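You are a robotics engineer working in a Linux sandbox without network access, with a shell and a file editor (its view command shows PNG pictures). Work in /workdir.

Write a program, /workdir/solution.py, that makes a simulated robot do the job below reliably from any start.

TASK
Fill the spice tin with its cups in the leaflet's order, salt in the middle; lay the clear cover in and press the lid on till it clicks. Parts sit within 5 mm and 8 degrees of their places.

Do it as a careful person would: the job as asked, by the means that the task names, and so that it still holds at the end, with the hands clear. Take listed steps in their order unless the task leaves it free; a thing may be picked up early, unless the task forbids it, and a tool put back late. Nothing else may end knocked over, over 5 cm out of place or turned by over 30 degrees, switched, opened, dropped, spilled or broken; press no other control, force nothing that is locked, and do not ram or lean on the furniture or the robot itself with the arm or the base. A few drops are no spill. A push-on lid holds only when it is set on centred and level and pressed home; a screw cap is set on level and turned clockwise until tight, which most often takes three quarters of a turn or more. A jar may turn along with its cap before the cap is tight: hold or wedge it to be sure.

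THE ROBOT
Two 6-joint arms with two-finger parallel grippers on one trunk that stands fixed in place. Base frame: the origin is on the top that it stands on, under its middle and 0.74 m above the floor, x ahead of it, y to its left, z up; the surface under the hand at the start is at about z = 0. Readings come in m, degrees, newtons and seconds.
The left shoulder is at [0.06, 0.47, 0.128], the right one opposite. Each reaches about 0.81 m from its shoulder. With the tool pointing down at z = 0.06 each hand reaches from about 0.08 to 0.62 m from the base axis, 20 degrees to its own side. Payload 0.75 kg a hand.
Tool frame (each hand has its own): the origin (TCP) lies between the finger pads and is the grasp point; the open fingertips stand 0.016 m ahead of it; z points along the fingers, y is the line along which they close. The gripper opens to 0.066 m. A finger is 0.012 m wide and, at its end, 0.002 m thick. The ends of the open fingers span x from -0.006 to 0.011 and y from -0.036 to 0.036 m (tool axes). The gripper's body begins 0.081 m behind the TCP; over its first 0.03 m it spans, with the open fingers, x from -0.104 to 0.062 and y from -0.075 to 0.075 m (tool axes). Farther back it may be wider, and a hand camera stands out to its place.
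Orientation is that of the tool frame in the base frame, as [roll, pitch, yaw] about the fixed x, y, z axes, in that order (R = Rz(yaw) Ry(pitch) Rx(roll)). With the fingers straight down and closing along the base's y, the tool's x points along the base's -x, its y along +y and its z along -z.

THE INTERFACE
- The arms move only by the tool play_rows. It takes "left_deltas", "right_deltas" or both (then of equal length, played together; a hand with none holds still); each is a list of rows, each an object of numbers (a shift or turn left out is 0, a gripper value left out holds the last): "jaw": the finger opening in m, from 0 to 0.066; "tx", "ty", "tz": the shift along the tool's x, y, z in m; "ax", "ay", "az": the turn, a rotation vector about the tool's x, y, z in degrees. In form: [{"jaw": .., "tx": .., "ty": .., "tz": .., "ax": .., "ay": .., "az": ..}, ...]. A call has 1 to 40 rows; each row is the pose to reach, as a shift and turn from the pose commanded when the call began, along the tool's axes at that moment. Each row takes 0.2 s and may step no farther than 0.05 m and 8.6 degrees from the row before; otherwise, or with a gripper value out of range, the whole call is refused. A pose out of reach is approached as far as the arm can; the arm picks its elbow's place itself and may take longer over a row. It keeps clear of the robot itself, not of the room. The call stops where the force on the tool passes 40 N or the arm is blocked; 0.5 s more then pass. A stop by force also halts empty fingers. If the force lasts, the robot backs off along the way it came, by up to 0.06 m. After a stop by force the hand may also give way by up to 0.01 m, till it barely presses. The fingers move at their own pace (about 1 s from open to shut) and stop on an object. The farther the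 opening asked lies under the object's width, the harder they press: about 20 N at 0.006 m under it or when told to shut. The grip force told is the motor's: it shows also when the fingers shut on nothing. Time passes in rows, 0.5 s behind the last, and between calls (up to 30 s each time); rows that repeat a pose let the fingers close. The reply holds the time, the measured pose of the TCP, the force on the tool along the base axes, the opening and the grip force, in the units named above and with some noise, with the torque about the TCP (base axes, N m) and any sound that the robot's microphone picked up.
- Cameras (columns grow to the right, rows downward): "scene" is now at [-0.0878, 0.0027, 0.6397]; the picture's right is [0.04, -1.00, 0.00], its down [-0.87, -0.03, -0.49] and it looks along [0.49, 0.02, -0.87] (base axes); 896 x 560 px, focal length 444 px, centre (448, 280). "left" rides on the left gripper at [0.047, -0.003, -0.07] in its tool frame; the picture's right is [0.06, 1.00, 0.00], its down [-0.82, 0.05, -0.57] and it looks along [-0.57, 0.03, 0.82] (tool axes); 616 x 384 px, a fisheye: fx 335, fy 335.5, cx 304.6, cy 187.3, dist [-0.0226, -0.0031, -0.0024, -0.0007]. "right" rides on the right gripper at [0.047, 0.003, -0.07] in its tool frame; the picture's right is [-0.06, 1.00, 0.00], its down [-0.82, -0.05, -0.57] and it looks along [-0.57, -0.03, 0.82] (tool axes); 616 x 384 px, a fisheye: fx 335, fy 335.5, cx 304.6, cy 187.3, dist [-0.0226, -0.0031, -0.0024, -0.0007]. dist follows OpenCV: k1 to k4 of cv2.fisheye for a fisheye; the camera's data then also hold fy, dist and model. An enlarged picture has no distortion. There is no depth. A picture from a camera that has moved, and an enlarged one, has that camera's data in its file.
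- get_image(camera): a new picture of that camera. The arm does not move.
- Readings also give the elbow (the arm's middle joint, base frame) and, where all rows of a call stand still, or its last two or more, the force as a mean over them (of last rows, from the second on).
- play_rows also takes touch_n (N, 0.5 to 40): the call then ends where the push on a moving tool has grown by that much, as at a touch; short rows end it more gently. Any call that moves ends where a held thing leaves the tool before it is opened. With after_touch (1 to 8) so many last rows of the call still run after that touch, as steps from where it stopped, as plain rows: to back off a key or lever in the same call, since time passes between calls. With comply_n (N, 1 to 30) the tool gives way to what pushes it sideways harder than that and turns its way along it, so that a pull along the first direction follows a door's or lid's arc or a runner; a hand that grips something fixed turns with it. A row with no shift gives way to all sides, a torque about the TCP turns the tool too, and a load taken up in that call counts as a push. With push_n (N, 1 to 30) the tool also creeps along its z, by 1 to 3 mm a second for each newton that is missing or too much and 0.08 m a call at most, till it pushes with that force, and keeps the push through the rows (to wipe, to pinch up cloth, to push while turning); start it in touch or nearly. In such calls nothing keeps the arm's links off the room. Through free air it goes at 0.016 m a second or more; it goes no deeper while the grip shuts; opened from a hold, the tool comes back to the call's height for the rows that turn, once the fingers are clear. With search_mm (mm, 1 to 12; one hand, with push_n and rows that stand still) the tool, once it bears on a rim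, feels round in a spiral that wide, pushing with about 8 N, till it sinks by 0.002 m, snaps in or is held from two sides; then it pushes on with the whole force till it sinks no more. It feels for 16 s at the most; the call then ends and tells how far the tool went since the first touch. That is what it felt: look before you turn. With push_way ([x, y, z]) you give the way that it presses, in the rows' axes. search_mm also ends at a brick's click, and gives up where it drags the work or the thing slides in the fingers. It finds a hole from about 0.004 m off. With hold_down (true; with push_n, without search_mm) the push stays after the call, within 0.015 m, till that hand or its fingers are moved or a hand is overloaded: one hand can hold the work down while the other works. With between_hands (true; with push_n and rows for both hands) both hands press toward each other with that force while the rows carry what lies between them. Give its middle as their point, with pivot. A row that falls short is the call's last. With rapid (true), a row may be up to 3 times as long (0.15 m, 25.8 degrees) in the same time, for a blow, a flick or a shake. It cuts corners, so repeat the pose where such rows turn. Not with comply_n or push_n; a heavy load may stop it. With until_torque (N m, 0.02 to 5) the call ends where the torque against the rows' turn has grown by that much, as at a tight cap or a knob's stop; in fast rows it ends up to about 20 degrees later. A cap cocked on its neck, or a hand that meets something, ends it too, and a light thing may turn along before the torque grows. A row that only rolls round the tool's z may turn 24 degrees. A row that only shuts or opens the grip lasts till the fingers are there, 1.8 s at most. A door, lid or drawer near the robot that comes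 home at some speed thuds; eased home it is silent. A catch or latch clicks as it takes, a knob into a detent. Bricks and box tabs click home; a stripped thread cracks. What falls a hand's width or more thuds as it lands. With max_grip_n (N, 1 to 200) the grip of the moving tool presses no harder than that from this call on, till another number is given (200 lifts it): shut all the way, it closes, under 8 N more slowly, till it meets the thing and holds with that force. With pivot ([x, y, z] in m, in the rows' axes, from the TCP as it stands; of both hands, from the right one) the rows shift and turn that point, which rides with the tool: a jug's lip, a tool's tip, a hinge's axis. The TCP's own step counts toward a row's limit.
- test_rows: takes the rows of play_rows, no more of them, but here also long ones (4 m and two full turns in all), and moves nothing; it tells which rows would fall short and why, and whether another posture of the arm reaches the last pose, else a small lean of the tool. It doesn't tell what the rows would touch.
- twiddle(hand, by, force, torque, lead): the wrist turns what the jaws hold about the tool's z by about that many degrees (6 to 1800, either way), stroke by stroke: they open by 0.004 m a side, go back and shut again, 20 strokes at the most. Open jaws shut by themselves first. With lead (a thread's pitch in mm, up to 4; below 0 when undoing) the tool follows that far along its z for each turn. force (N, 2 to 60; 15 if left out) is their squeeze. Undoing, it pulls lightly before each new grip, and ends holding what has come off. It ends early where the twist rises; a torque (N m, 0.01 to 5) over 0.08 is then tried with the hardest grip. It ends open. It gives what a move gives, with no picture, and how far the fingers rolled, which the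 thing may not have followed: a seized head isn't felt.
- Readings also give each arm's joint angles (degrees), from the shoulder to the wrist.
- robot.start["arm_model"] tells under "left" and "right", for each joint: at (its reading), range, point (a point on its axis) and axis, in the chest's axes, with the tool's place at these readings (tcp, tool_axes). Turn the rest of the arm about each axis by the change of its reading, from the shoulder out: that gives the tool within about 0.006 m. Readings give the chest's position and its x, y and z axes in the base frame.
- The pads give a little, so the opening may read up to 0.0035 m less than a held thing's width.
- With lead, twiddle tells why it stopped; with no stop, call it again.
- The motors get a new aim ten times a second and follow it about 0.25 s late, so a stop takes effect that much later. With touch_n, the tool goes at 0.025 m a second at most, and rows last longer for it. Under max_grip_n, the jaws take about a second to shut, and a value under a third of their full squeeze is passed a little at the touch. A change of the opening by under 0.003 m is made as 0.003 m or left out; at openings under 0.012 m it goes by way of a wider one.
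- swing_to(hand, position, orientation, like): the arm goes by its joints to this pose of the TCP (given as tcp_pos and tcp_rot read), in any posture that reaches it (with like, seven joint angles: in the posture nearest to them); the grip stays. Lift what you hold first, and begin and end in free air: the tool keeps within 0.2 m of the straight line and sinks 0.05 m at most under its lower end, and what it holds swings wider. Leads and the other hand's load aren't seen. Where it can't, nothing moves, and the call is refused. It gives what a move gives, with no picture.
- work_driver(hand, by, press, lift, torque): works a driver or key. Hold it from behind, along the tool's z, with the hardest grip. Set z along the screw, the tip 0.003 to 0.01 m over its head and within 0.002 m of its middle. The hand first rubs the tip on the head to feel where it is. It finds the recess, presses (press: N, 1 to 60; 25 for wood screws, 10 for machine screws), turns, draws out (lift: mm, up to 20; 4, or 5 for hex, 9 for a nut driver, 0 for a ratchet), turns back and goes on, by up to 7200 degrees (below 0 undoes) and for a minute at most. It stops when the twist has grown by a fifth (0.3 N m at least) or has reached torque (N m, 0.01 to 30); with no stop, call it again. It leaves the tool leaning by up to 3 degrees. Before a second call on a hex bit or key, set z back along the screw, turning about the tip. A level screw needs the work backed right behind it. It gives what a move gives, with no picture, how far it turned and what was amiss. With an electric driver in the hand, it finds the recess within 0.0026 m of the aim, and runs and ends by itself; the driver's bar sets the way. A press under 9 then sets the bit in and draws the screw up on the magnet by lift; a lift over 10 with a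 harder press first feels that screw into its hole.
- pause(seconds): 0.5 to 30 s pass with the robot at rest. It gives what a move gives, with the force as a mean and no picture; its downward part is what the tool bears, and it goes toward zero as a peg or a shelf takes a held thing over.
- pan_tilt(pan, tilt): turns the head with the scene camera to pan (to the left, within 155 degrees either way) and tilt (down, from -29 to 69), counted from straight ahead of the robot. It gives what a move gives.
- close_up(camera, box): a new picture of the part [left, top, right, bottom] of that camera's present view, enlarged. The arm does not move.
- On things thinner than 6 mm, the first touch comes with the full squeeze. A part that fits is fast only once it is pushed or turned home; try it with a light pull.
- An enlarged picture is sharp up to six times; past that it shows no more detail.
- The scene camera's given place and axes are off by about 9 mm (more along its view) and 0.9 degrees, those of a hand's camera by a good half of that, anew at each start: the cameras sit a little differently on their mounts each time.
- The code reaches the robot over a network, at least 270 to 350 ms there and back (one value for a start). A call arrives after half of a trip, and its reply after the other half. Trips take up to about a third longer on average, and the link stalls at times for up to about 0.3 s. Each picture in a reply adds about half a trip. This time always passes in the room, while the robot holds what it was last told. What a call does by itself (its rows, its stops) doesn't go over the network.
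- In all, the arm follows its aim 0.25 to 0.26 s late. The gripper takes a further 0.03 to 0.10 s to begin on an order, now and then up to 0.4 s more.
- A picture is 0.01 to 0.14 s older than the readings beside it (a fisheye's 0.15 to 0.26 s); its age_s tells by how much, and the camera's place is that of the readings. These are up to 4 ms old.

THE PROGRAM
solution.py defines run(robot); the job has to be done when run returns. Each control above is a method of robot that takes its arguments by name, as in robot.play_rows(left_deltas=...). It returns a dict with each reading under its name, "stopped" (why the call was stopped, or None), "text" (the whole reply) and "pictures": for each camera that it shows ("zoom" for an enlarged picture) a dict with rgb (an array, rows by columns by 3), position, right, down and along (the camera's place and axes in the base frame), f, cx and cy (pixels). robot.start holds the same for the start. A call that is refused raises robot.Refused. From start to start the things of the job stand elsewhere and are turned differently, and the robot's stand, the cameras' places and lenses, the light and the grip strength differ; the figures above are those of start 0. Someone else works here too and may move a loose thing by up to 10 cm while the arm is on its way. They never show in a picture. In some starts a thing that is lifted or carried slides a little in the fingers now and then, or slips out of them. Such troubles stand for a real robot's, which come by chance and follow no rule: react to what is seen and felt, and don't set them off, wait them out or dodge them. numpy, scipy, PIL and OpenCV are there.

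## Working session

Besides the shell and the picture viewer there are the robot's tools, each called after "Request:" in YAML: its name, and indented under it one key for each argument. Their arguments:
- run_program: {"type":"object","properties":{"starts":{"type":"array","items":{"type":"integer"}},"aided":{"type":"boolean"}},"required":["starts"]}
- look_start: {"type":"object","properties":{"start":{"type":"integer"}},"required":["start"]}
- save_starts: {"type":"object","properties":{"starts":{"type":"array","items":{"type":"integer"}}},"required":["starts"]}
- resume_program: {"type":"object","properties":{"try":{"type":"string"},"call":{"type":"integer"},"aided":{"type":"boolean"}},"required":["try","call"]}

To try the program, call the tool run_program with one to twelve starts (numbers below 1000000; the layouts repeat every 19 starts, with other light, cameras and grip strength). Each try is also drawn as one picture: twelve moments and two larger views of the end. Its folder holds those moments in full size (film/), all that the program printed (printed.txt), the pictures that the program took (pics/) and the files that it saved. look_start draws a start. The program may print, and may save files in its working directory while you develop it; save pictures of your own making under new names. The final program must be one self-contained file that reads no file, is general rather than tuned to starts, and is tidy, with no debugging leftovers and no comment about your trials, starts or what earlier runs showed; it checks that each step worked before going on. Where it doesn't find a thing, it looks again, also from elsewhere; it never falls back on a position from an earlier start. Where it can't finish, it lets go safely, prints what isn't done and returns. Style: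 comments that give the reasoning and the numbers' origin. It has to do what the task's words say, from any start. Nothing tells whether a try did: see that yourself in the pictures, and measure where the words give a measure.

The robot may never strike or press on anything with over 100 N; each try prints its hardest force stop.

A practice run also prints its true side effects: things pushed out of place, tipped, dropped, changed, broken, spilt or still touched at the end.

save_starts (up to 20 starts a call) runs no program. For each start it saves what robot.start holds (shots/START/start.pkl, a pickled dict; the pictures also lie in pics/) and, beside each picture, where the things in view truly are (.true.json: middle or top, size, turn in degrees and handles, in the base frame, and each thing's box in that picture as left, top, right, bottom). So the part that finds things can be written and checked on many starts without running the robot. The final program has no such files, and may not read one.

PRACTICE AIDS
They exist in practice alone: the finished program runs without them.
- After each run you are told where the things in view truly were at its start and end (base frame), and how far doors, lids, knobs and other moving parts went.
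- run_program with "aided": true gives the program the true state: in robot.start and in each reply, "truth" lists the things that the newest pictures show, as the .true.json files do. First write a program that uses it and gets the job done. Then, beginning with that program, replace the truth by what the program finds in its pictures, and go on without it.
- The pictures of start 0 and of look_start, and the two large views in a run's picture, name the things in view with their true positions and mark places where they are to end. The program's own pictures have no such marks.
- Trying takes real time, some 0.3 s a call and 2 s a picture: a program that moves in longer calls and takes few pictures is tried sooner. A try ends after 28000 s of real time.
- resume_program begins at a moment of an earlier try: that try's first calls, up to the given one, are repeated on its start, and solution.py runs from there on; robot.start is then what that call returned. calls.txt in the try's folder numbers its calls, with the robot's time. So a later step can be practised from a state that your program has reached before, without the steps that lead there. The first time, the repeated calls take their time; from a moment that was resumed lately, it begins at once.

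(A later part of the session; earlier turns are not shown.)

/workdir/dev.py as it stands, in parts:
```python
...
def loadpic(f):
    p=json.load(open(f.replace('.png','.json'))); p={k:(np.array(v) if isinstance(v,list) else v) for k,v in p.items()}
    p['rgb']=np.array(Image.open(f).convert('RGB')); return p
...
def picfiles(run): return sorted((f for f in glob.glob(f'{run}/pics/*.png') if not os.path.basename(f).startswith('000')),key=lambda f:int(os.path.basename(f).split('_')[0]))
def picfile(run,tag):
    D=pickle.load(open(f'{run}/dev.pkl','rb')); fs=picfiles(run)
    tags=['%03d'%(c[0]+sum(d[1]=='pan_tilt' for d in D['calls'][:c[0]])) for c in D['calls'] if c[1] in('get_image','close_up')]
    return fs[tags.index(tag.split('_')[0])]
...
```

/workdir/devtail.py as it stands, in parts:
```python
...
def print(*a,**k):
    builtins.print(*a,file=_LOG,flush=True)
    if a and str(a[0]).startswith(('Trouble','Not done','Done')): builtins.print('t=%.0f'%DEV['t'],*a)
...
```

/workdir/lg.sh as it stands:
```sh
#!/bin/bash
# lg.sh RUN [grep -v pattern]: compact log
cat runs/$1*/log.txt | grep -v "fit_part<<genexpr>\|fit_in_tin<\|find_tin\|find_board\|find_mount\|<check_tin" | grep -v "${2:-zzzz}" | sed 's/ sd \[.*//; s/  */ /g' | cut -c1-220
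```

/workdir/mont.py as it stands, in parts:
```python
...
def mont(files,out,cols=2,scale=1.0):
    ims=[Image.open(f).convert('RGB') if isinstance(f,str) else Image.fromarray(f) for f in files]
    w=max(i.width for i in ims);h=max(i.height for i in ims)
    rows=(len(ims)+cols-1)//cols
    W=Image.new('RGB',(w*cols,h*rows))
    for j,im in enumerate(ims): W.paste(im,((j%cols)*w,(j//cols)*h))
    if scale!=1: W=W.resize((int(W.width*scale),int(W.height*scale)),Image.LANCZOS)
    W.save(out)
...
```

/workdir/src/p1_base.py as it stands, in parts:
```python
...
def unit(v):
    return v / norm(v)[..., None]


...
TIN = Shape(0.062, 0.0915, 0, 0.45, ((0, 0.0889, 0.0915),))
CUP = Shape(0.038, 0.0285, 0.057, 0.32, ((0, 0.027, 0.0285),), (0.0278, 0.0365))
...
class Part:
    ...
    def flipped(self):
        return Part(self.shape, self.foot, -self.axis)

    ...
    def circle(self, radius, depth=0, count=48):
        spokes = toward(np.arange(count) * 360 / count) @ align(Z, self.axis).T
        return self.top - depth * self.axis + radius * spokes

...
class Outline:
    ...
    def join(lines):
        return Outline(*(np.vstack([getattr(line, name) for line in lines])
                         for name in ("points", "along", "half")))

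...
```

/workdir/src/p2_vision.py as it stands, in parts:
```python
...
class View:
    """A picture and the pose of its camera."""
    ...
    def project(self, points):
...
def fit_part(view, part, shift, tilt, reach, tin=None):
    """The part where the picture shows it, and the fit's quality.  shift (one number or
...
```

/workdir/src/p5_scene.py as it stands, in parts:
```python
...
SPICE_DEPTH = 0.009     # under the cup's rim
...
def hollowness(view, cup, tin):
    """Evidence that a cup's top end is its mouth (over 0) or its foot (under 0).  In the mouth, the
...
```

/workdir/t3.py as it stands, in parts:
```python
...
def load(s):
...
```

Request:
run_program:
  starts: [66,67,68,69,70,71]
  aided: true

```text
start 66: the program ran to its end; ended at 602 s after 356 calls; force stops 0; side effects: none; picture: runs/029_start66/film.png
truly, at the start (base frame, m): round spice tin middle [0.32, -0.055, 0.043], turned -90.0 degrees; salt cup middle [0.213, -0.355, 0.031], turned -86.0 degrees; turmeric cup middle [0.237, 0.246, 0.031], turned 12.0 degrees; chilli cup middle [0.477, -0.055, 0.031], turned -90.0 degrees; oregano cup middle [0.161, -0.137, 0.019], turned 90.0 degrees; coriander cup middle [0.477, 0.033, 0.031], turned -90.0 degrees; peppercorn cup middle [0.161, 0.094, 0.019], turned 178.0 degrees; cumin cup middle [0.477, -0.143, 0.031], turned -90.0 degrees; clear cover middle [0.413, 0.177, 0.021], turned -90.0 degrees; spice tin lid middle [0.413, -0.287, 0.029], turned -90.0 degrees; dark wooden board middle [0.365, -0.055, 0.006], turned -90.0 degrees; spice tin leaflet middle [0.625, -0.055, 0.133], turned -90.0 degrees; red napkin middle [0.356, 0.435, 0.021], its own corners [[0.315, 0.455, 0.001], [0.341, 0.335, 0.003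], [0.331, 0.495, 0.03], [0.366, 0.523, 0.001]], 20% lying open
truly, at the end (base frame, m): round spice tin middle [0.32, -0.054, 0.043], turned -90.0 degrees; salt cup middle [0.319, -0.055, 0.035], turned -117.0 degrees; turmeric cup middle [0.371, -0.085, 0.035], turned 50.0 degrees; chilli cup middle [0.371, -0.023, 0.035], turned -154.0 degrees; oregano cup middle [0.318, 0.005, 0.035], turned 32.0 degrees; coriander cup middle [0.268, -0.025, 0.035], turned -14.0 degrees; peppercorn cup middle [0.269, -0.085, 0.035], turned -97.0 degrees; cumin cup middle [0.318, -0.114, 0.035], turned -159.0 degrees; clear cover middle [0.413, 0.177, 0.021], turned -90.0 degrees; spice tin lid middle [0.413, -0.287, 0.029], turned -90.0 degrees; red napkin middle [0.356, 0.435, 0.021], its own corners [[0.315, 0.455, 0.001], [0.341, 0.335, 0.003], [0.331, 0.495, 0.03], [0.366, 0.523, 0.001]], 20% lying open; red tape gun middle [0.159, 0.716, 0.029], turned 10.0 degrees
t=134 Trouble (laying): the oregano is not where it was
t=458 Trouble: the fingers did not get down to the peppercorn

start 67: the program ran to its end; ended at 1309 s after 614 calls; force stops 0; side effects: none; picture: runs/029_start67/film.png
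truly, at the start (base frame, m): round spice tin middle [0.315, -0.027, 0.043], turned 81.0 degrees; salt cup middle [0.264, -0.316, 0.031], turned -102.0 degrees; turmeric cup middle [0.274, 0.264, 0.031], turned -17.0 degrees; chilli cup middle [0.477, -0.055, 0.031], turned -90.0 degrees; oregano cup middle [0.179, -0.226, 0.019], turned 129.0 degrees; coriander cup middle [0.477, 0.033, 0.031], turned -90.0 degrees; peppercorn cup middle [0.186, 0.177, 0.025], turned 94.0 degrees; cumin cup middle [0.477, -0.143, 0.031], turned -90.0 degrees; clear cover middle [0.413, 0.177, 0.021], turned -90.0 degrees; spice tin lid middle [0.413, -0.287, 0.029], turned -90.0 degrees; dark wooden board middle [0.365, -0.055, 0.006], turned -90.0 degrees; red napkin middle [0.356, 0.435, 0.021], its own corners [[0.315, 0.455, 0.001], [0.341, 0.335, 0.003], [0.331, 0.495, 0.03], [0.366, 0.523, 0.001]], 20% lying open; spice tin leaflet middle [0.625, -0.055, 0.133], turned -90.0 degrees
truly, at the end (base frame, m): round spice tin middle [0.317, -0.027, 0.043], turned 81.0 degrees; salt cup middle [0.317, -0.026, 0.035], turned 93.0 degrees; turmeric cup middle [0.369, -0.053, 0.035], turned 16.0 degrees; chilli cup middle [0.368, 0.002, 0.035], turned -133.0 degrees; oregano cup middle [0.318, 0.032, 0.035], turned 64.0 degrees; coriander cup middle [0.265, 0.003, 0.035], turned -17.0 degrees; peppercorn cup middle [0.266, -0.056, 0.035], turned -55.0 degrees; cumin cup middle [0.316, -0.087, 0.035], turned -136.0 degrees; clear cover middle [0.413, 0.177, 0.021], turned -90.0 degrees; spice tin lid middle [0.413, -0.287, 0.029], turned -90.0 degrees; red napkin middle [0.356, 0.435, 0.021], its own corners [[0.315, 0.455, 0.001], [0.341, 0.335, 0.003], [0.331, 0.495, 0.03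], [0.366, 0.523, 0.001]], 20% lying open; red tape gun middle [0.159, 0.716, 0.029], turned 10.0 degrees

 salt t143 tilt 88 r 47 z 44 moved 4; mouth WRONG 5mm; t=275 Trouble: the salt is not where it was
mouth WRONG 4mm; t=373 Trouble: the salt is not where it was
mouth WRONG 4mm; 
 peppercorn t951 tilt 77 r 0 z 75 moved 21; t=980 Trouble: the right arm was stopped in row 4 (right hand): the held thing left the tool; the commanded pose is now the measured one
mouth ok 17mm;

start 68: the program ran to its end; ended at 1510 s after 674 calls; force stops 0; side effects: none; picture: runs/029_start68/film.png
truly, at the start (base frame, m): round spice tin middle [0.267, 0.043, 0.043], turned -90.0 degrees; salt cup middle [0.201, -0.288, 0.031], turned 92.0 degrees; turmeric cup middle [0.205, 0.317, 0.031], turned 105.0 degrees; chilli cup middle [0.406, 0.051, 0.031], turned 87.0 degrees; oregano cup middle [0.149, -0.118, 0.029], turned 74.0 degrees; coriander cup middle [0.424, 0.132, 0.031], turned -90.0 degrees; peppercorn cup middle [0.219, 0.211, 0.031], turned 115.0 degrees; cumin cup middle [0.425, -0.044, 0.031], turned -90.0 degrees; clear cover middle [0.36, 0.275, 0.021], turned -90.0 degrees; spice tin lid middle [0.361, -0.189, 0.029], turned -90.0 degrees; red napkin middle [0.306, 0.535, 0.021], its own corners [[0.265, 0.555, 0.001], [0.291, 0.435, 0.003], [0.281, 0.595, 0.03], [0.316, 0.623, 0.001]], 20% lying open
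truly, at the end (base frame, m): round spice tin middle [0.268, 0.043, 0.043], turned -90.0 degrees; salt cup middle [0.266, 0.042, 0.035], turned 106.0 degrees; turmeric cup middle [0.319, 0.014, 0.035], turned -62.0 degrees; chilli cup middle [0.318, 0.074, 0.035], turned 127.0 degrees; oregano cup middle [0.266, 0.099, 0.035], turned 11.0 degrees; coriander cup middle [0.216, 0.073, 0.035], turned -98.0 degrees; peppercorn cup middle [0.216, 0.013, 0.035], turned 56.0 degrees; cumin cup middle [0.268, -0.015, 0.035], turned -29.0 degrees; clear cover middle [0.36, 0.275, 0.021], turned -90.0 degrees; spice tin lid middle [0.361, -0.189, 0.029], turned -90.0 degrees; red napkin middle [0.306, 0.535, 0.021], its own corners [[0.265, 0.555, 0.001], [0.291, 0.434, 0.003], [0.282, 0.595, 0.03], [0.316, 0.623, 0.001]], 20% lying open

 turmeric t300 tilt 90 r 413 z 29 moved 3; mouth WRONG 13mm; t=493 Trouble: the turmeric is not where it was
mouth WRONG 13mm; t=583 Trouble: the turmeric is not where it was
mouth WRONG 5mm; t=750 Trouble: the turmeric is not where it was
mouth ok 5mm; 
 cumin t984 tilt 90 r 129 z 40 moved 2; mouth ok 3mm; 
 coriander t1266 tilt 69 r 55 z 76 moved 15; mouth ok 13mm; t=1404 Trouble: the left arm was stopped in row 16 (left hand): the held thing left the tool; the commanded pose is now the measured one

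start 69: the program ran to its end; ended at 1127 s after 568 calls; force stops 0; side effects: none; picture: runs/029_start69/film.png
truly, at the start (base frame, m): round spice tin middle [0.32, -0.055, 0.043], turned -90.0 degrees; salt cup middle [0.234, -0.372, 0.031], turned 15.0 degrees; turmeric cup middle [0.259, 0.255, 0.031], turned 121.0 degrees; chilli cup middle [0.477, -0.055, 0.031], turned -90.0 degrees; oregano cup middle [0.161, -0.121, 0.019], turned -155.0 degrees; coriander cup middle [0.477, 0.033, 0.031], turned -90.0 degrees; peppercorn cup middle [0.174, 0.035, 0.019], turned -165.0 degrees; cumin cup middle [0.477, -0.143, 0.031], turned -90.0 degrees; clear cover middle [0.413, 0.177, 0.021], turned -90.0 degrees; spice tin lid middle [0.413, -0.287, 0.029], turned -90.0 degrees; dark wooden board middle [0.365, -0.055, 0.006], turned -90.0 degrees; red napkin middle [0.356, 0.435, 0.021], its own corners [[0.315, 0.455, 0.001], [0.341, 0.335, 0.003], [0.331, 0.495, 0.03], [0.366, 0.523, 0.001]], 20% lying open; spice tin leaflet middle [0.625, -0.055, 0.133], turned -90.0 degrees
truly, at the end (base frame, m): round spice tin middle [0.322, -0.056, 0.043], turned -91.0 degrees; salt cup middle [0.322, -0.057, 0.035], turned -6.0 degrees; turmeric cup middle [0.374, -0.086, 0.035], turned 146.0 degrees; chilli cup middle [0.374, -0.026, 0.035], turned -151.0 degrees; oregano cup middle [0.323, 0.003, 0.035], turned -9.0 degrees; coriander cup middle [0.271, -0.027, 0.035], turned -15.0 degrees; peppercorn cup middle [0.271, -0.086, 0.035], turned 60.0 degrees; cumin cup middle [0.322, -0.115, 0.035], turned -154.0 degrees; clear cover middle [0.413, 0.177, 0.021], turned -90.0 degrees; spice tin lid middle [0.413, -0.287, 0.029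], turned -90.0 degrees; red napkin middle [0.356, 0.435, 0.021], its own corners [[0.315, 0.455, 0.001], [0.341, 0.335, 0.003], [0.331, 0.495, 0.03], [0.366, 0.523, 0.001]], 20% lying open; red tape gun middle [0.159, 0.716, 0.029], turned 10.0 degrees

 oregano t190 tilt 88 r 210 z 28 moved 5; mouth ok 3mm; 
 peppercorn t597 tilt 0 r 181 z 19 moved 24; t=637 Trouble: the peppercorn has slipped out of the fingers

 coriander t761 tilt 90 r 130 z 40 moved 6; mouth ok 5mm;

start 70: the program ran to its end; ended at 2021 s after 713 calls; force stops 0; side effects: none; picture: runs/029_start70/film.png
truly, at the start (base frame, m): round spice tin middle [0.27, -0.005, 0.043], turned -90.0 degrees; salt cup middle [0.187, -0.337, 0.031], turned -106.0 degrees; turmeric cup middle [0.201, 0.346, 0.028], turned -89.0 degrees; chilli cup middle [0.427, -0.005, 0.031], turned -90.0 degrees; oregano cup middle [0.145, -0.209, 0.027], turned 122.0 degrees; coriander cup middle [0.427, 0.083, 0.031], turned -90.0 degrees; peppercorn cup middle [0.189, 0.195, 0.031], turned -46.0 degrees; cumin cup middle [0.427, -0.093, 0.031], turned -90.0 degrees; clear cover middle [0.363, 0.227, 0.021], turned -90.0 degrees; spice tin lid middle [0.363, -0.237, 0.029], turned -90.0 degrees; red napkin middle [0.306, 0.485, 0.021], its own corners [[0.265, 0.505, 0.001], [0.291, 0.385, 0.003], [0.281, 0.545, 0.03], [0.316, 0.573, 0.001]], 20% lying open; dark wooden board middle [0.315, -0.005, 0.006], turned -90.0 degrees; spice tin leaflet middle [0.575, -0.005, 0.133], turned -90.0 degrees
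truly, at the end (base frame, m): round spice tin middle [0.271, 0.0, 0.043], turned -92.0 degrees; salt cup middle [0.271, 0.0, 0.035], turned -162.0 degrees; turmeric cup middle [0.201, 0.347, 0.028], turned -89.0 degrees; chilli cup middle [0.427, -0.005, 0.031], turned -90.0 degrees; oregano cup middle [0.104, -0.139, 0.019], turned 155.0 degrees; coriander cup middle [0.427, 0.083, 0.031], turned -90.0 degrees; peppercorn cup middle [0.189, 0.195, 0.031], turned -46.0 degrees; cumin cup middle [0.427, -0.093, 0.031], turned -90.0 degrees; clear cover middle [0.363, 0.227, 0.021], turned -90.0 degrees; spice tin lid middle [0.363, -0.237, 0.029], turned -90.0 degrees; red napkin middle [0.306, 0.485, 0.021], its own corners [[0.265, 0.505, 0.001], [0.291, 0.385, 0.003], [0.281, 0.545, 0.03], [0.316, 0.573, 0.001]], 20% lying open; red tape gun middle [0.109, 0.766, 0.029], turned 10.0 degrees

 salt t139 tilt 90 r 281 z 40 moved 5; mouth ok 4mm; 
 oregano t368 tilt 90 r 58 z 44 moved 7; mouth ok 8mm; t=467 Trouble: the right arm was stopped in row 31 (right hand): the held thing left the tool; the commanded pose is now the measured one
mouth WRONG 252mm; t=697 Trouble: the right arm was stopped in row 5 (right hand): the held thing left the tool; the commanded pose is now the measured one
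t=1239 Trouble: the oregano was not found
t=1296 Trouble: the oregano does not sit in the fingers as it should
mouth WRONG 15mm; t=1410 Trouble: the fingers did not get down to the oregano
mouth ok 15mm; t=1512 Trouble: the right arm was stopped in row 10 (right hand): the held thing left the tool; the commanded pose is now the measured one
mouth WRONG 104mm; t=1889 Trouble: the fingers did not get down to the oregano
mouth WRONG 104mm; t=1993 Trouble: the fingers did not get down to the oregano
FAILED oregano

start 71: the program ran to its end; ended at 1097 s after 536 calls; force stops 0; side effects: none; picture: runs/029_start71/film.png
truly, at the start (base frame, m): round spice tin middle [0.32, -0.055, 0.043], turned -90.0 degrees; salt cup middle [0.264, -0.359, 0.031], turned 82.0 degrees; turmeric cup middle [0.176, 0.109, 0.019], turned -6.0 degrees; chilli cup middle [0.477, -0.055, 0.031], turned -90.0 degrees; oregano cup middle [0.223, -0.203, 0.031], turned -14.0 degrees; coriander cup middle [0.477, 0.033, 0.031], turned -90.0 degrees; peppercorn cup middle [0.258, 0.16, 0.031], turned -12.0 degrees; cumin cup middle [0.477, -0.143, 0.031], turned -90.0 degrees; clear cover middle [0.413, 0.177, 0.021], turned -90.0 degrees; spice tin lid middle [0.413, -0.287, 0.029], turned -90.0 degrees; dark wooden board middle [0.365, -0.055, 0.006], turned -90.0 degrees; red napkin middle [0.356, 0.435, 0.021], its own corners [[0.315, 0.455, 0.001], [0.341, 0.335, 0.003], [0.331, 0.495, 0.03], [0.366, 0.523, 0.001]], 20% lying open; spice tin leaflet middle [0.629, -0.083, 0.133], turned -90.0 degrees
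truly, at the end (base frame, m): round spice tin middle [0.321, -0.055, 0.043], turned -89.0 degrees; salt cup middle [0.321, -0.054, 0.035], turned 103.0 degrees; turmeric cup middle [0.369, -0.084, 0.035], turned 44.0 degrees; chilli cup middle [0.371, -0.024, 0.035], turned -145.0 degrees; oregano cup middle [0.319, 0.005, 0.035], turned 62.0 degrees; coriander cup middle [0.268, -0.026, 0.035], turned -13.0 degrees; peppercorn cup middle [0.268, -0.083, 0.035], turned 93.0 degrees; cumin cup middle [0.318, -0.114, 0.035], turned -17.0 degrees; clear cover middle [0.413, 0.177, 0.021], turned -90.0 degrees; spice tin lid middle [0.402, -0.305, 0.029], turned -85.0 degrees; red napkin middle [0.356, 0.435, 0.021], its own corners [[0.315, 0.455, 0.001], [0.341, 0.335, 0.003], [0.331, 0.495, 0.03], [0.366, 0.523, 0.001]], 20% lying open; red tape gun middle [0.159, 0.716, 0.029], turned 10.0 degrees

 cumin t366 tilt 88 r 161 z 40 moved 27; mouth WRONG 29mm; t=533 Trouble: the cumin is not where it was
mouth WRONG 69mm; 
 coriander t873 tilt 90 r 154 z 40 moved 3; mouth ok 7mm;
```

Request:
look_start:
  start: 67

```text
t: 0.0
left_tcp_pos: [0.3537, 0.2216, 0.2354]
left_tcp_rot: [179.4, -0.7, 179.7]
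left_ft_force: [0.8, 0.1, 0.1]
left_moment: [-0.03, 0.01, 0.02]
left_opening: 0.0659
left_gripper_force: 0.0
left_joint angles: [40.2, 5.5, 0.0, 81.8, 0.0, 93.6, 39.9]
left_elbow: [0.1268, 0.4129, 0.4208]
right_tcp_pos: [0.2817, -0.0614, 0.2809]
right_tcp_rot: [-179.1, -0.5, -179.7]
right_ft_force: [0.3, -0.5, -0.6]
right_moment: [0.01, -0.01, 0.0]
right_opening: 0.0659
right_gripper_force: 0.1
right_joint angles: [61.5, 27.4, 0.0, 40.4, 0.0, 113.3, 61.2]
right_elbow: [0.151, -0.302, 0.3669]
chest position: [0.0, 0.0001, 0.1279]
chest axes: [[1.0, 0.0, 0.0], [0.0, 1.0, 0.0], [0.0, 0.0, 1.0]]
head pan, tilt: [-14.6, 58.2]
pictures: runs/030_start67/pics/000_scene.png, runs/030_start67/pics/000_right.png, runs/030_start67/pics/000_left.png
```

View /workdir/runs/029_start67/film.png

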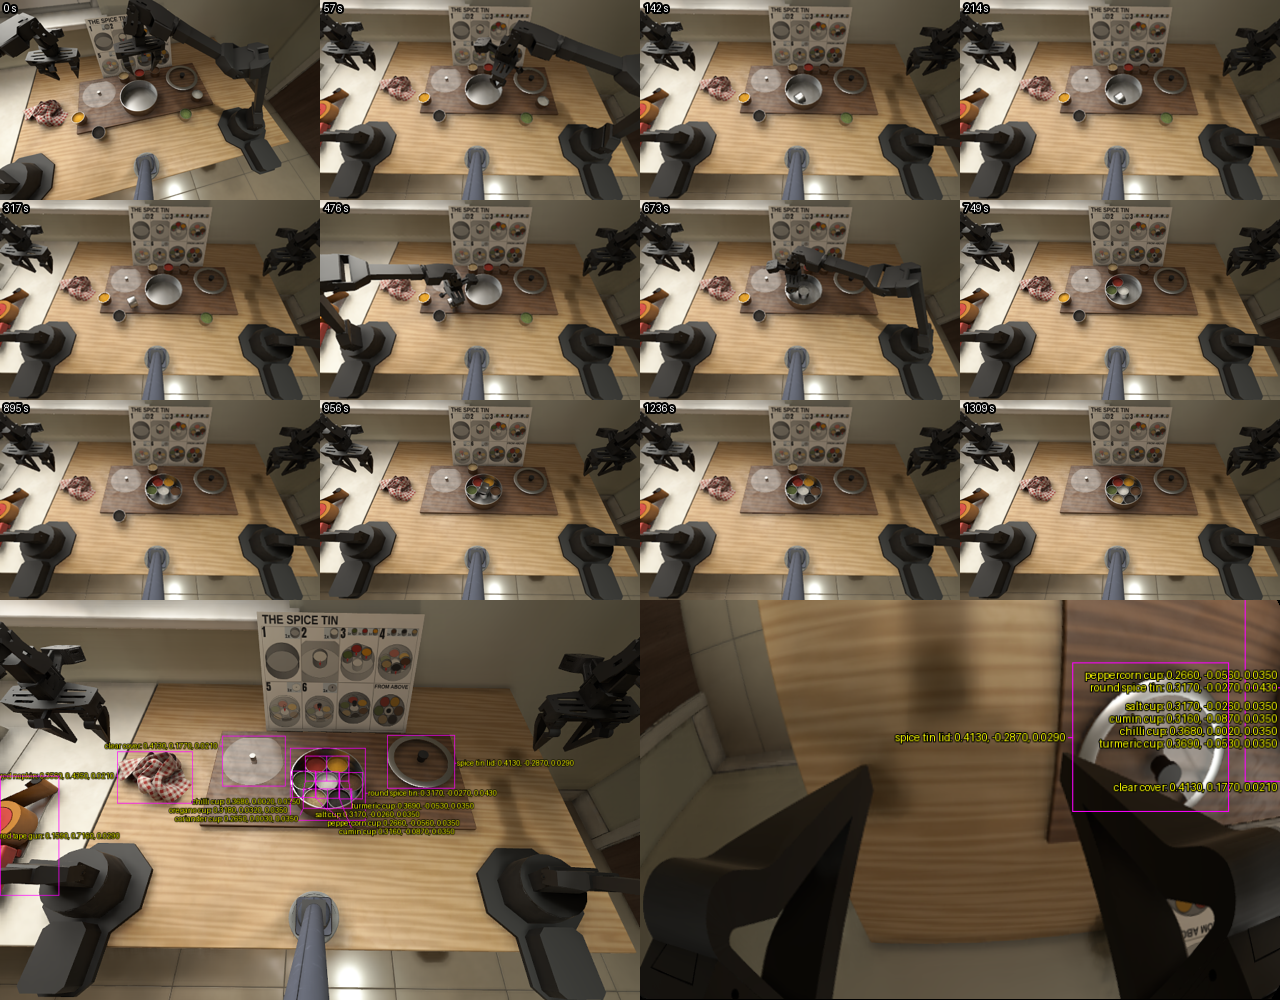

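View /workdir/runs/030_start67/pics/000_scene.png

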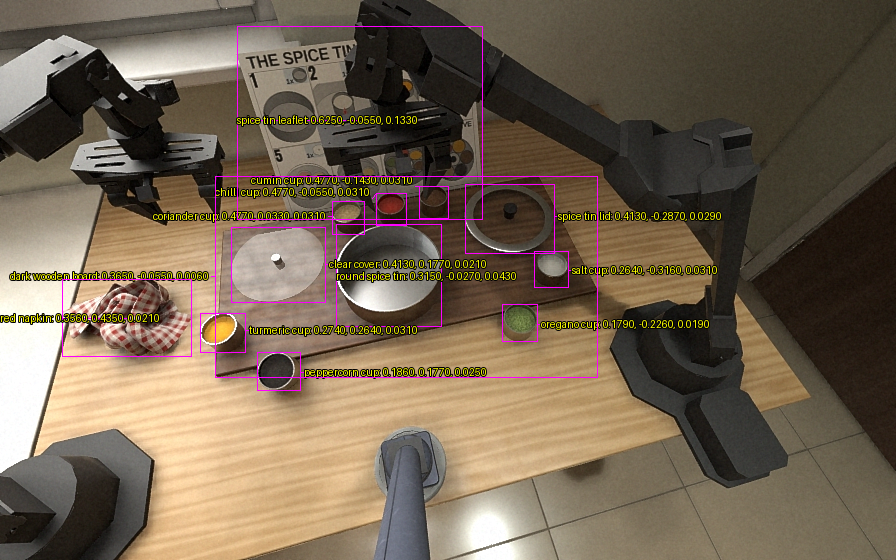

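```bash
cd /workdir; ls runs/030_start67/pics; python - <<'E'
import pickle,json,glob
D=pickle.load(open('runs/029_start67/dev.pkl','rb'))
for k,v in D['truth'].items():
    if 'tin' in k or 'salt' in k: print(k,v)
for s in range(19):
    for f in glob.glob(f'shots/{s}/pics/*scene*.true.json'):
        J=json.load(open(f))
        for t in J['things']:
            if t['name']=='round spice tin': print(s,t['centre'],t['yaw'],[k for k in J if k!='things'],end=' | ')
E
```

```text
000_left.json
000_left.png
000_right.json
000_right.png
000_scene.json
000_scene.png
round spice tin {'name': 'round spice tin', 'centre': [0.317, -0.027, 0.043], 'size': [0.183, 0.183, 0.062], 'yaw': 81.0, 'tilt': 0, 'foot_top_z': [0.012, 0.074]}
salt cup {'name': 'salt cup', 'centre': [0.317, -0.026, 0.035], 'size': [0.057, 0.057, 0.038], 'yaw': 93.0, 'tilt': 0, 'foot_top_z': [0.016, 0.054]}
spice tin lid {'name': 'spice tin lid', 'centre': [0.413, -0.287, 0.029], 'size': [0.182, 0.182, 0.034], 'yaw': -90.0, 'tilt': 0, 'foot_top_z': [0.012, 0.046]}
spice tin leaflet {'name': 'spice tin leaflet', 'centre': [0.625, -0.055, 0.133], 'size': [0.42, 0.193, 0.265], 'yaw': -90.0, 'tilt': 0, 'foot_top_z': [0.0, 0.265]}
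0 [0.32, -0.005, 0.043] -90.0 ['time_s'] | 1 [0.22, -0.005, 0.043] -90.0 ['time_s'] | 2 [0.32, 0.045, 0.043] -90.0 ['time_s'] | 3 [0.32, -0.055, 0.043] -90.0 ['time_s'] | 4 [0.27, -0.005, 0.043] -90.0 ['time_s'] | 5 [0.32, -0.055, 0.043] -90.0 ['time_s'] | 6 [0.32, -0.005, 0.043] -90.0 ['time_s'] | 7 [0.32, -0.055, 0.043] -90.0 ['time_s'] | 8 [0.316, -0.058, 0.043] -90.0 ['time_s'] | 9 [0.32, -0.055, 0.043] -90.0 ['time_s'] | 10 [0.315, -0.027, 0.043] 81.0 ['time_s'] | 11 [0.267, 0.043, 0.043] -90.0 ['time_s'] | 12 [0.32, -0.055, 0.043] -90.0 ['time_s'] | 13 [0.27, -0.005, 0.043] -90.0 ['time_s'] | 14 [0.32, -0.055, 0.043] -90.0 ['time_s'] | 15 [0.315, -0.06, 0.043] -91.0 ['time_s'] | 16 [0.27, -0.005, 0.043] -90.0 ['time_s'] | 17 [0.32, -0.055, 0.043] -90.0 ['time_s'] | 18 [0.32, -0.055, 0.043] -90.0 ['time_s'] | 
```

```bash
cd /workdir; rm -f pics/a.png; python - <<'E'
from dev import *
ims=[]
for r in ('runs/029_start67','runs/028_start62'):
    D=pickle.load(open(r+'/dev.pkl','rb'))
    t=[F['tag'] for F in D['fits'] if 'find_tin' in F['who']][0]
    ims.append(picfile(r,t))
    fs=[f for f in picfiles(r) if 'left' in f or 'right' in f]
    ims+= [fs[0],fs[7]]
ims=[np.array(Image.open(f).convert('RGB').resize((500,int(500*Image.open(f).size[1]/Image.open(f).size[0])))) for f in ims]
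mont(ims,'pics/a.png',3,1.0)
E
```

```text
(no output)
```

View /workdir/pics/a.png

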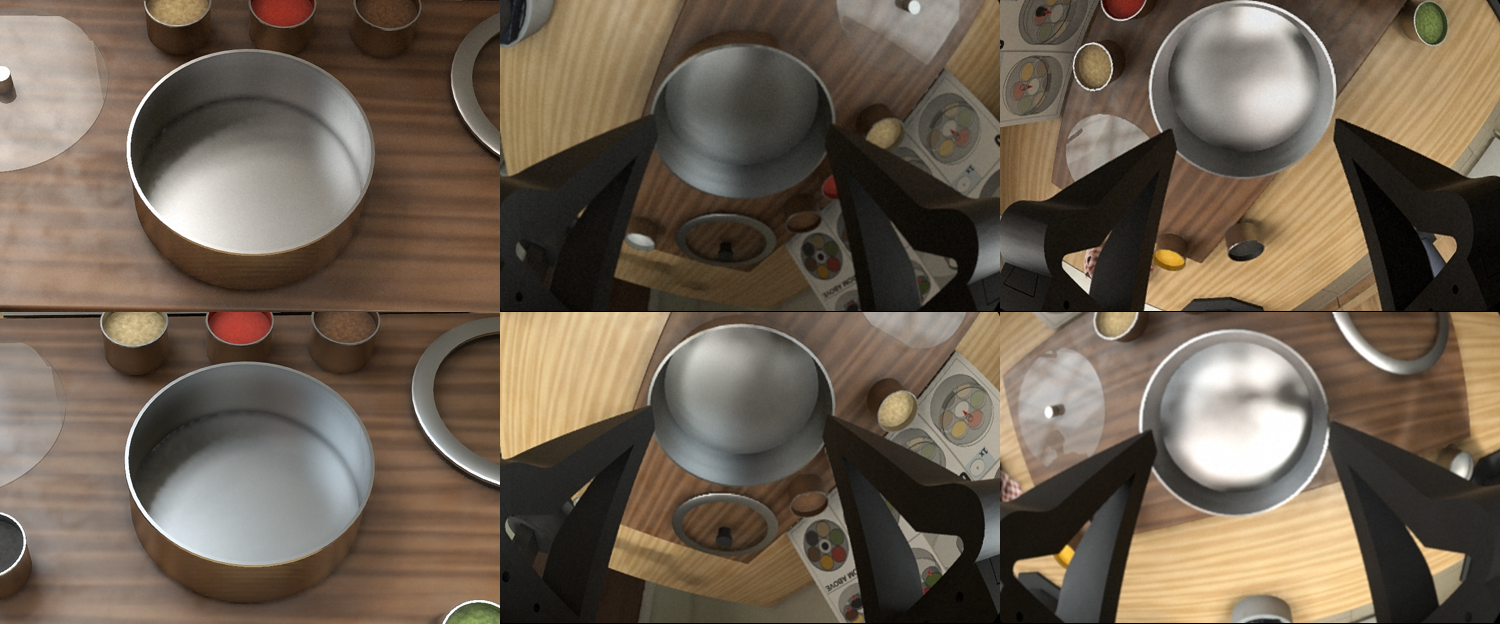

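```bash
cd /workdir; for s in 67 68 71; do echo == $s; ./lg.sh 029_start$s "step\|fallen\|CAL\|held\|TRUE\|SEEN\|sight_place\|check_hold" | sed -n '/LAY/,$p' | grep -v "measure" | head -42 | cut -c1-150; done
```

```text
== 67
LAY salt in
 fit 043_right fit_part<sight q 0.65 shift [8.8 3.3 2.4] turn [0.3 0.3 0. ]
 fit 045_right fit_part<sight q 0.67 shift [ 0.2 -0.2 0.5] turn [ 0.3 -0. 0. ]
FILL salt
 fit 084_left fit_part<mouth_first q 0.44 shift [-0.9 0.4 3.1] turn [0.2 0.2 0.3]
 fit 084_left fit_part<mouth_first q 0.46 shift [-0. -0. 4.2] turn [-0.7 -0.6 -1.1]
 fit 086_left fit_part<mouth_first q 0.69 shift [-0. 0. 0.] turn [ 0. 0. -0.]
 fit 086_left fit_part<mouth_first q 0.70 shift [ 0.8 -1.2 0.4] turn [0.2 0.1 0. ]
 fit 089_left fit_part<mouth_first q 0.49 shift [-1.8 1.4 -2.5] turn [-1. -0.7 1.1]
 fit 089_left fit_part<mouth_first q 0.45 shift [-0.2 -0.7 -0.2] turn [ 0.3 0.2 -1. ]
 fit 091_left fit_part<mouth_first q 0.47 shift [-1.2 -0.2 0.9] turn [-0.5 -0.4 -0.4]
 fit 091_left fit_part<mouth_first q 0.50 shift [ 0.4 -0.7 1.6] turn [-0.3 -0.2 -0.5]
MOUTH found [0.266 0.002 0.043] [-0.62 0.79 -0.02] known [0.265 0.001 0.048] [ 0.62 -0.79 0. ] views 4
 fit 095_left fit_part<sight q 0.35 shift [0.3 1.3 4.8] turn [ 0.1 0.1 -0.7]
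 fit 097_left fit_part<sight q 0.36 shift [-1. -0.5 -0.6] turn [-0.2 -0.1 1. ]
 fit 117_left fit_part<sight q 0.33 shift [5.1 2.5 0.8] turn [-2.9 -1.6 0.7]
 fit 119_left fit_part<sight q 0.31 shift [ 2.9 -7. -11.2] turn [-5.2 -2.8 2.5]
Trouble: the salt is not where it was
FILL salt
 fit 142_left fit_part<mouth_first q 0.36 shift [-0.7 0.1 0.5] turn [-0.4 -0.2 -0.3]
 fit 142_left fit_part<mouth_first q 0.33 shift [-0.8 0.7 1.1] turn [-5.7 -3.3 0.3]
 fit 144_left fit_part<mouth_first q 0.50 shift [ 0. 0. -0.1] turn [ 0. 0. -0.]
 fit 144_left fit_part<mouth_first q 0.45 shift [ 2.1 0.6 -7.3] turn [0. 0. 0.1]
 fit 146_left fit_part<mouth_first q 0.42 shift [-2.1 -0.1 -1.9] turn [ 0.6 0.3 -1.1]
 fit 146_left fit_part<mouth_first q 0.47 shift [-1. -1.6 -1. ] turn [ 0.5 0.3 -0.5]
 fit 149_left fit_part<mouth_first q 0.41 shift [-2.8 -1.1 -6.8] turn [-1.7 -1. 0.5]
 fit 149_left fit_part<mouth_first q 0.40 shift [-2.5 -2.6 -8.1] turn [-1.5 -0.8 0.4]
MOUTH found [0.248 0.133 0.042] [ 0.5 -0.87 0.03] known [0.245 0.133 0.045] [-0.48 0.88 0. ] views 4
 fit 153_left fit_part<sight q 0.40 shift [-1.9 0.1 -4.8] turn [-1.8 -1. 1. ]
 fit 155_left fit_part<sight q 0.30 shift [ 0.5 0.8 -0.5] turn [ 1.6 0.9 -1.4]
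Trouble: the salt is not where it was
FILL salt
 fit 178_left fit_part<mouth_first q 0.39 shift [-1.5 0.6 1.3] turn [ 0.2 0.1 -0.9]
 fit 178_left fit_part<mouth_first q 0.36 shift [ 0.3 -0.2 1.9] turn [-0.7 -0.5 -2.4]
 fit 180_left fit_part<mouth_first q 0.48 shift [ 0. -0. 0.1] turn [-0.1 -0. 0. ]
 fit 180_left fit_part<mouth_first q 0.45 shift [ 0.5 -1.1 0.7] turn [0.7 0.4 0.2]
 fit 182_left fit_part<mouth_first q 0.42 shift [-1.6 -0. -2.4] turn [ 0.6 0.3 -1. ]
 fit 182_left fit_part<mouth_first q 0.46 shift [-0.4 -1.2 -1.8] turn [ 0.5 0.2 -0.7]
 fit 185_left fit_part<mouth_first q 0.48 shift [-1.9 0.7 0.5] turn [ 1.2 0.6 -2.1]
 fit 185_left fit_part<mouth_first q 0.49 shift [0. 0.2 1.5] turn [ 1.4 0.7 -2.2]
MOUTH found [0.248 0.133 0.042] [ 0.5 -0.86 0.03] known [0.245 0.133 0.045] [-0.48 0.88 0. ] views 4
 fit 189_left fit_part<sight q 0.46 shift [-0.8 -2.2 -4.3] turn [-4.9 -2.8 0.5]
== 68
LAY turmeric out
 fit 142_left fit_part<sight q 0.50 shift [-0.6 -2.7 2.8] turn [-0.8 -0.3 0. ]
 fit 144_left fit_part<sight q 0.50 shift [-0.2 0.1 -0.1] turn [-1. 0.1 0. ]
FILL turmeric
 fit 213_left fit_part<mouth_first q 0.53 shift [ 0. -0. 0.] turn [-0. -0. -0.]
 fit 213_left fit_part<mouth_first q 0.43 shift [ 0.1 -3.7 8.5] turn [ 1.7 -0. 0.2]
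 fit 215_left fit_part<mouth_first q 0.41 shift [-0.6 -5.8 14.3] turn [ 1.6 -0. -0.2]
 fit 215_left fit_part<mouth_first q 0.40 shift [-0.6 -4.3 13.2] turn [ 1.6 -0. -0.2]
 fit 218_left fit_part<mouth_first q 0.39 shift [ 0.8 -6.8 8.5] turn [-1.4 -0. -1.6]
 fit 218_left fit_part<mouth_first q 0.35 shift [-0.3 -3.3 13.2] turn [-6.8 0.1 0. ]
 fit 220_left fit_part<mouth_first q 0.47 shift [ 0.6 -6.4 7.6] turn [-3.4 0. -0.9]
 fit 220_left fit_part<mouth_first q 0.53 shift [ 0.1 -4.8 9.5] turn [-3.4 0. -1.1]
MOUTH found [0.318 0.463 0.019] [ 0.01 1. -0.03] known [0.322 0.456 0.03 ] [-0.03 -1. 0. ] views 4
 fit 224_left fit_part<sight q 0.27 shift [ 1.5 -6.9 -0.1] turn [-1.3 0. 0.8]
Trouble: the turmeric is not where it was
FILL turmeric
 fit 246_left fit_part<mouth_first q 0.36 shift [ 0.8 -3.8 9.8] turn [-0.6 -0. -1.5]
 fit 246_left fit_part<mouth_first q 0.38 shift [ 0.1 -1.3 13.2] turn [-6.3 0.1 0.3]
 fit 248_left fit_part<mouth_first q 0.46 shift [-0.2 -5.3 8.8] turn [-1.3 0. 0. ]
 fit 248_left fit_part<mouth_first q 0.49 shift [-0.1 -3.7 9.3] turn [-1.6 0. -0. ]
 fit 250_left fit_part<mouth_first q 0.52 shift [-0. 0. -0.] turn [-0. 0. 0.]
 fit 250_left fit_part<mouth_first q 0.47 shift [ 0.2 -3.8 8.5] turn [ 2.3 -0. -0.2]
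 fit 253_left fit_part<mouth_first q 0.39 shift [-0.2 -8.1 1.7] turn [-4.3 0.1 1.5]
 fit 253_left fit_part<mouth_first q 0.35 shift [ 0.6 -6.2 5.4] turn [-4.3 0.1 1.4]
MOUTH found [0.318 0.462 0.019] [ 0.02 1. -0.02] known [0.322 0.456 0.03 ] [-0.03 -1. 0. ] views 4
 fit 257_left fit_part<sight q 0.23 shift [2. 0.4 8.7] turn [-1.9 0. -1. ]
Trouble: the turmeric is not where it was
FILL turmeric
 fit 300_left fit_part<mouth_first q 0.47 shift [ 0.7 0.1 -1.3] turn [ 1.8 -0. 0.7]
 fit 300_left fit_part<mouth_first q 0.48 shift [ 0.3 1.3 -4.3] turn [-1.7 0.1 1.3]
 fit 302_left fit_part<mouth_first q 0.39 shift [-0. 0.1 2.8] turn [ 1.7 -0. 0.4]
 fit 302_left fit_part<mouth_first q 0.40 shift [-0. -1.4 3.9] turn [ 1.8 -0. 0.4]
 fit 305_left fit_part<mouth_first q 0.38 shift [ 0.5 1.6 -0.3] turn [ 1.6 -0.1 -0.6]
 fit 305_left fit_part<mouth_first q 0.36 shift [ 0.9 -2.4 -2.5] turn [-7.2 0.1 -0.9]
 fit 307_left fit_part<mouth_first q 0.54 shift [-0. -0. 0.] turn [-0.1 0. -0. ]
 fit 307_left fit_part<mouth_first q 0.51 shift [-0.4 -1.2 1.1] turn [ 1. -0. 0.3]
MOUTH found [0.318 0.458 0.029] [ 0.02 1. -0.03] known [0.322 0.456 0.03 ] [-0.03 -1. 0. ] views 4
 fit 311_left fit_part<sight q 0.29 shift [-0.2 0.3 1.9] turn [ 1.3 -0. 0.7]
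Trouble: the turmeric is not where it was
FILL turmeric
 fit 333_left fit_part<mouth_first q 0.39 shift [-0.1 1.6 -0.5] turn [ 1.7 -0.1 -1. ]
 fit 333_left fit_part<mouth_first q 0.38 shift [ 0.1 -0.5 0.5] turn [-0.4 0. -0. ]
== 71
LAY turmeric in
FILL turmeric
 fit 153_left fit_part<sight q 0.53 shift [-0.1 -4.4 1.2] turn [0.3 0.6 0. ]
 fit 155_left fit_part<sight q 0.53 shift [-0.1 0.1 0.1] turn [0.3 0.5 0. ]
LAY cumin out
 fit 187_right fit_part<sight q 0.60 shift [-0.4 -1.3 3.4] turn [0.8 0.4 0. ]
 fit 189_right fit_part<sight q 0.60 shift [ 0.4 -0. 0.2] turn [0.7 0.4 0. ]
 [196] right hand out of reach, approached as far as the arm can: row 28 (row 28: joint 6 at its end (1 is at the shoulder); short by 0.012 m and 4.0 
 [197] right hand out of reach, approached as far as the arm can: row 1 (row 1: joint 6 at its end (1 is at the shoulder); short by 0.005 m and 2.0 de
 [198] right hand out of reach, approached as far as the arm can: row 1 (row 1: joint 6 at its end (1 is at the shoulder); short by 0.013 m and 1.0 de
 [199] right hand out of reach, approached as far as the arm can: row 1 (row 1: joint 6 at its end (1 is at the shoulder); short by 0.013 m and 1.0 de
 [200] right hand out of reach, approached as far as the arm can: row 1 (row 1: joint 6 at its end (1 is at the shoulder); short by 0.014 m and 1.0 de
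 [201] right hand out of reach, approached as far as the arm can: row 1 (row 1: joint 6 at its end (1 is at the shoulder); short by 0.014 m and 1.0 de
 [202] right hand out of reach, approached as far as the arm can: row 1 (row 1: joint 6 at its end (1 is at the shoulder); short by 0.014 m and 1.0 de
 [203] right hand out of reach, approached as far as the arm can: row 1 (row 1: joint 6 at its end (1 is at the shoulder); short by 0.013 m and 1.0 de
 [204] right hand out of reach, approached as far as the arm can: row 1 (row 1: joint 6 at its end (1 is at the shoulder); short by 0.02 m and 1.0 deg
 [205] right hand out of reach, approached as far as the arm can: row 1 (row 1: joint 6 at its end (1 is at the shoulder); short by 0.019 m and 1.0 de
 [206] right hand out of reach, approached as far as the arm can: row 1 (row 1: joint 6 at its end (1 is at the shoulder); short by 0.018 m and 1.0 de
 [207] right hand out of reach, approached as far as the arm can: row 1 (row 1: joint 6 at its end (1 is at the shoulder); short by 0.017 m and 1.0 de
 [208] right hand out of reach, approached as far as the arm can: row 1 (row 1: joint 6 at its end (1 is at the shoulder); short by 0.019 m and 2.0 de
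 [209] right hand out of reach, approached as far as the arm can: row 1 (row 1: joint 6 at its end (1 is at the shoulder); short by 0.018 m and 2.0 de
 [210] right hand out of reach, approached as far as the arm can: row 1 (row 1: joint 6 at its end (1 is at the shoulder); short by 0.018 m and 2.0 de
 [211] right hand out of reach, approached as far as the arm can: row 1 (row 1: joint 6 at its end (1 is at the shoulder); short by 0.018 m and 2.0 de
 [212] right hand out of reach, approached as far as the arm can: row 1 (row 1: joint 6 at its end (1 is at the shoulder); short by 0.018 m and 2.0 de
 [213] right hand out of reach, approached as far as the arm can: row 1 (row 1: joint 6 at its end (1 is at the shoulder); short by 0.017 m and 2.0 de
 [214] right hand out of reach, approached as far as the arm can: row 1 (row 1: joint 6 at its end (1 is at the shoulder); short by 0.017 m and 2.0 de
 [215] right hand out of reach, approached as far as the arm can: row 1 (row 1: joint 6 at its end (1 is at the shoulder); short by 0.017 m and 2.0 de
 [216] right hand out of reach, approached as far as the arm can: row 1 (row 1: joint 6 at its end (1 is at the shoulder); short by 0.018 m and 3.0 de
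FILL cumin
 fit 255_right fit_part<mouth_first q 0.45 shift [ 0.9 0.7 -2.9] turn [ 0.1 -0.4 -0.5]
 fit 255_right fit_part<mouth_first q 0.45 shift [ 1.4 0.7 -1.2] turn [-0.3 0.6 -0.5]
 fit 257_right fit_part<mouth_first q 0.52 shift [ 0. 0. -0.] turn [ 0. -0. -0.]
 fit 257_right fit_part<mouth_first q 0.52 shift [ 1.1 0.6 -0.3] turn [-0.3 0.7 0. ]
 fit 259_right fit_part<mouth_first q 0.50 shift [2.5 0.2 2. ] turn [-0.1 0.2 -0.3]
 fit 259_right fit_part<mouth_first q 0.52 shift [2.7 1.7 0.3] turn [ 0.1 -0.3 -0.6]
 fit 262_right fit_part<mouth_first q 0.43 shift [1.7 1.7 4.7] turn [ 0.1 -0.4 -0.1]
 fit 262_right fit_part<mouth_first q 0.43 shift [3.1 2.2 4.7] turn [ 0.1 -0.3 -0.1]
MOUTH found [ 0.44 -0.16 0.043] [ 0.93 0.37 -0.02] known [ 0.455 -0.135 0.042] [-0.89 -0.45 0. ] views 4
 fit 266_right fit_part<sight q 0.45 shift [-0.4 0.3 -3.1] turn [-0.1 0.2 -0.4]
 fit 268_right fit_part<sight q 0.46 shift [ 0.1 -0.4 0.7] turn [-0.1 0.3 0. ]
 fit 287_right fit_part<sight q 0.16 shift [-7.3 3.3 6.4] turn [ 2.3 0.6 -2. ]
Trouble: the cumin is not where it was
```

```bash
cd /workdir; rm -f pics/a.png; cat > t24.py <<'E'
from dev import *
# the views in mouth_first, cropped, with hollowness for each end
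def cases(pat):
    for r in sorted(glob.glob(pat)):
        D=pickle.load(open(r+'/dev.pkl','rb')); log=open(r+'/log.txt').read().split('\n')
        idx=[i for i,F in enumerate(D['fits']) if 'mouth_first' in F['who']]
        M=[l for l in log if l.startswith('MOUTH')]; k=0
        tin=None
        for l in M:
            v=[np.array(x.split(']')[0].split(),float) for x in l.split('[')[1:]]; n=int(l.split()[-1])
            tags=list(dict.fromkeys(D['fits'][i]['tag'] for i in idx))
            yield r,D,v,[[i for i in idx if D['fits'][i]['tag']==t] for t in tags[k:k+n]]
            k+=n
def view_of(r,F):
    p=loadpic(picfile(r,F['tag'])); v=View(p,F['place'])
    m=np.unpackbits(F['mask'])[:v.image[...,0].size].reshape(v.image.shape[:2])>0
    v.image[m]=np.nan; return v,p['rgb']
if __name__=='__main__':
    ims=[]; sel=[int(a) for a in sys.argv[2:]]
    for n,(r,D,v,groups) in enumerate(cases(sys.argv[1])):
        if sel and n not in sel: continue
        cup=Part(CUP,v[0]+0.019*unit(v[1]),unit(v[1])); 
        if cup.axis@v[3]<0: cup=cup.flipped()
        out=[]
        for g in groups:
            V,rgb=view_of(r,D['fits'][g[0]]); o=[]
            far=Part(TIN,np.array([9,9,-1.]),Z); u=V.project(cup.middle).astype(int)
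            for guess in (cup,cup.flipped()):
                seen,q=fit_part(V,guess,0.004,4,0.008); h=hollowness(V,seen,far); o.append('%5.2f'%h)
                if h and sel: 
                    for uu in V.project(seen.circle(0.027,SPICE_DEPTH,24)):
                        if 0<=uu[0]<615 and 0<=uu[1]<383: rgb[int(round(uu[1])),int(round(uu[0]))]=(0,255,0)
            out.append(' '.join(o))
            pad=np.pad(rgb,((70,70),(70,70),(0,0))); ims.append(cv2.resize(pad[u[1]:u[1]+140,u[0]:u[0]+140],None,fx=2,fy=2))
        print(n,r[-2:],'(mouth foot)',' | '.join(out))
    if sel: mont(ims,'pics/a.png',4,1.0)
E
python t24.py 'runs/029*'; python t24.py 'runs/029*' 0 1 4 >/dev/null
```

```text
0 67 (mouth foot)  0.00  1.46 |  0.00  0.00 |  0.00  0.00 |  0.00  0.00
1 67 (mouth foot) -0.60  0.00 |  0.00  0.00 |  0.00  0.00 |  0.00  0.00
2 67 (mouth foot) -0.76  0.00 |  0.00  0.00 |  0.00  0.00 |  0.00  0.00
3 67 (mouth foot)  0.00 -0.71 |  0.00  0.00 |  0.91  0.00 |  0.00  0.00
4 68 (mouth foot)  0.62  0.00 |  0.00  0.00 |  0.00  0.79 |  0.00  0.00
5 68 (mouth foot)  0.00  0.63 |  0.00  0.00 |  0.51  0.00 |  0.00  0.00
6 68 (mouth foot)  0.60  0.00 |  0.00  0.00 |  0.00  0.83 |  0.00  0.00
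7 68 (mouth foot)  0.00  0.67 |  0.00  0.00 |  0.71  0.00 |  0.00  0.00
8 68 (mouth foot)  0.00 -0.25 |  0.00  0.00 |  0.16  0.00 |  0.00  0.00
9 68 (mouth foot)  0.00  0.00 |  0.00  0.00 |  0.41  0.00 |  0.00  0.00
10 69 (mouth foot)  0.00 -1.11 |  0.00  0.00 |  1.47  0.00 |  0.00  0.00
11 69 (mouth foot)  0.00  2.41 |  0.00  0.00 |  0.39  0.00 |  0.00  0.00
12 70 (mouth foot)  0.00 -0.85 |  0.00  0.00 |  1.14  0.00 |  0.00  0.00
13 70 (mouth foot)  0.00  0.00 |  0.00  0.00 |  0.17  0.00 |  0.00  0.00
14 70 (mouth foot)  0.00  0.00 |  0.00  0.00 | -2.30  0.00 | -2.08  0.00
15 70 (mouth foot) -0.64  0.00 | -0.24  0.00 |  0.88  0.00 | -0.14  0.00
16 70 (mouth foot) -0.23  0.00 | -0.20  0.00 |  0.82  0.00 | -0.10  0.00
17 70 (mouth foot) -2.30  0.00 | -2.30  0.00 |  0.00  0.00 |  0.00  0.00
18 70 (mouth foot) -0.65  0.00 | -0.32  0.00 | -0.15  0.00 |  0.94  0.00
19 71 (mouth foot) -0.14  0.00 |  0.00  0.00 |  0.00  0.00 |  0.00  0.00
20 71 (mouth foot) -0.66  0.00 |  0.00  0.00 |  0.00 -0.04 |  0.00  0.00
21 71 (mouth foot)  0.14  0.00 |  0.00  0.00 |  0.00  0.00
```

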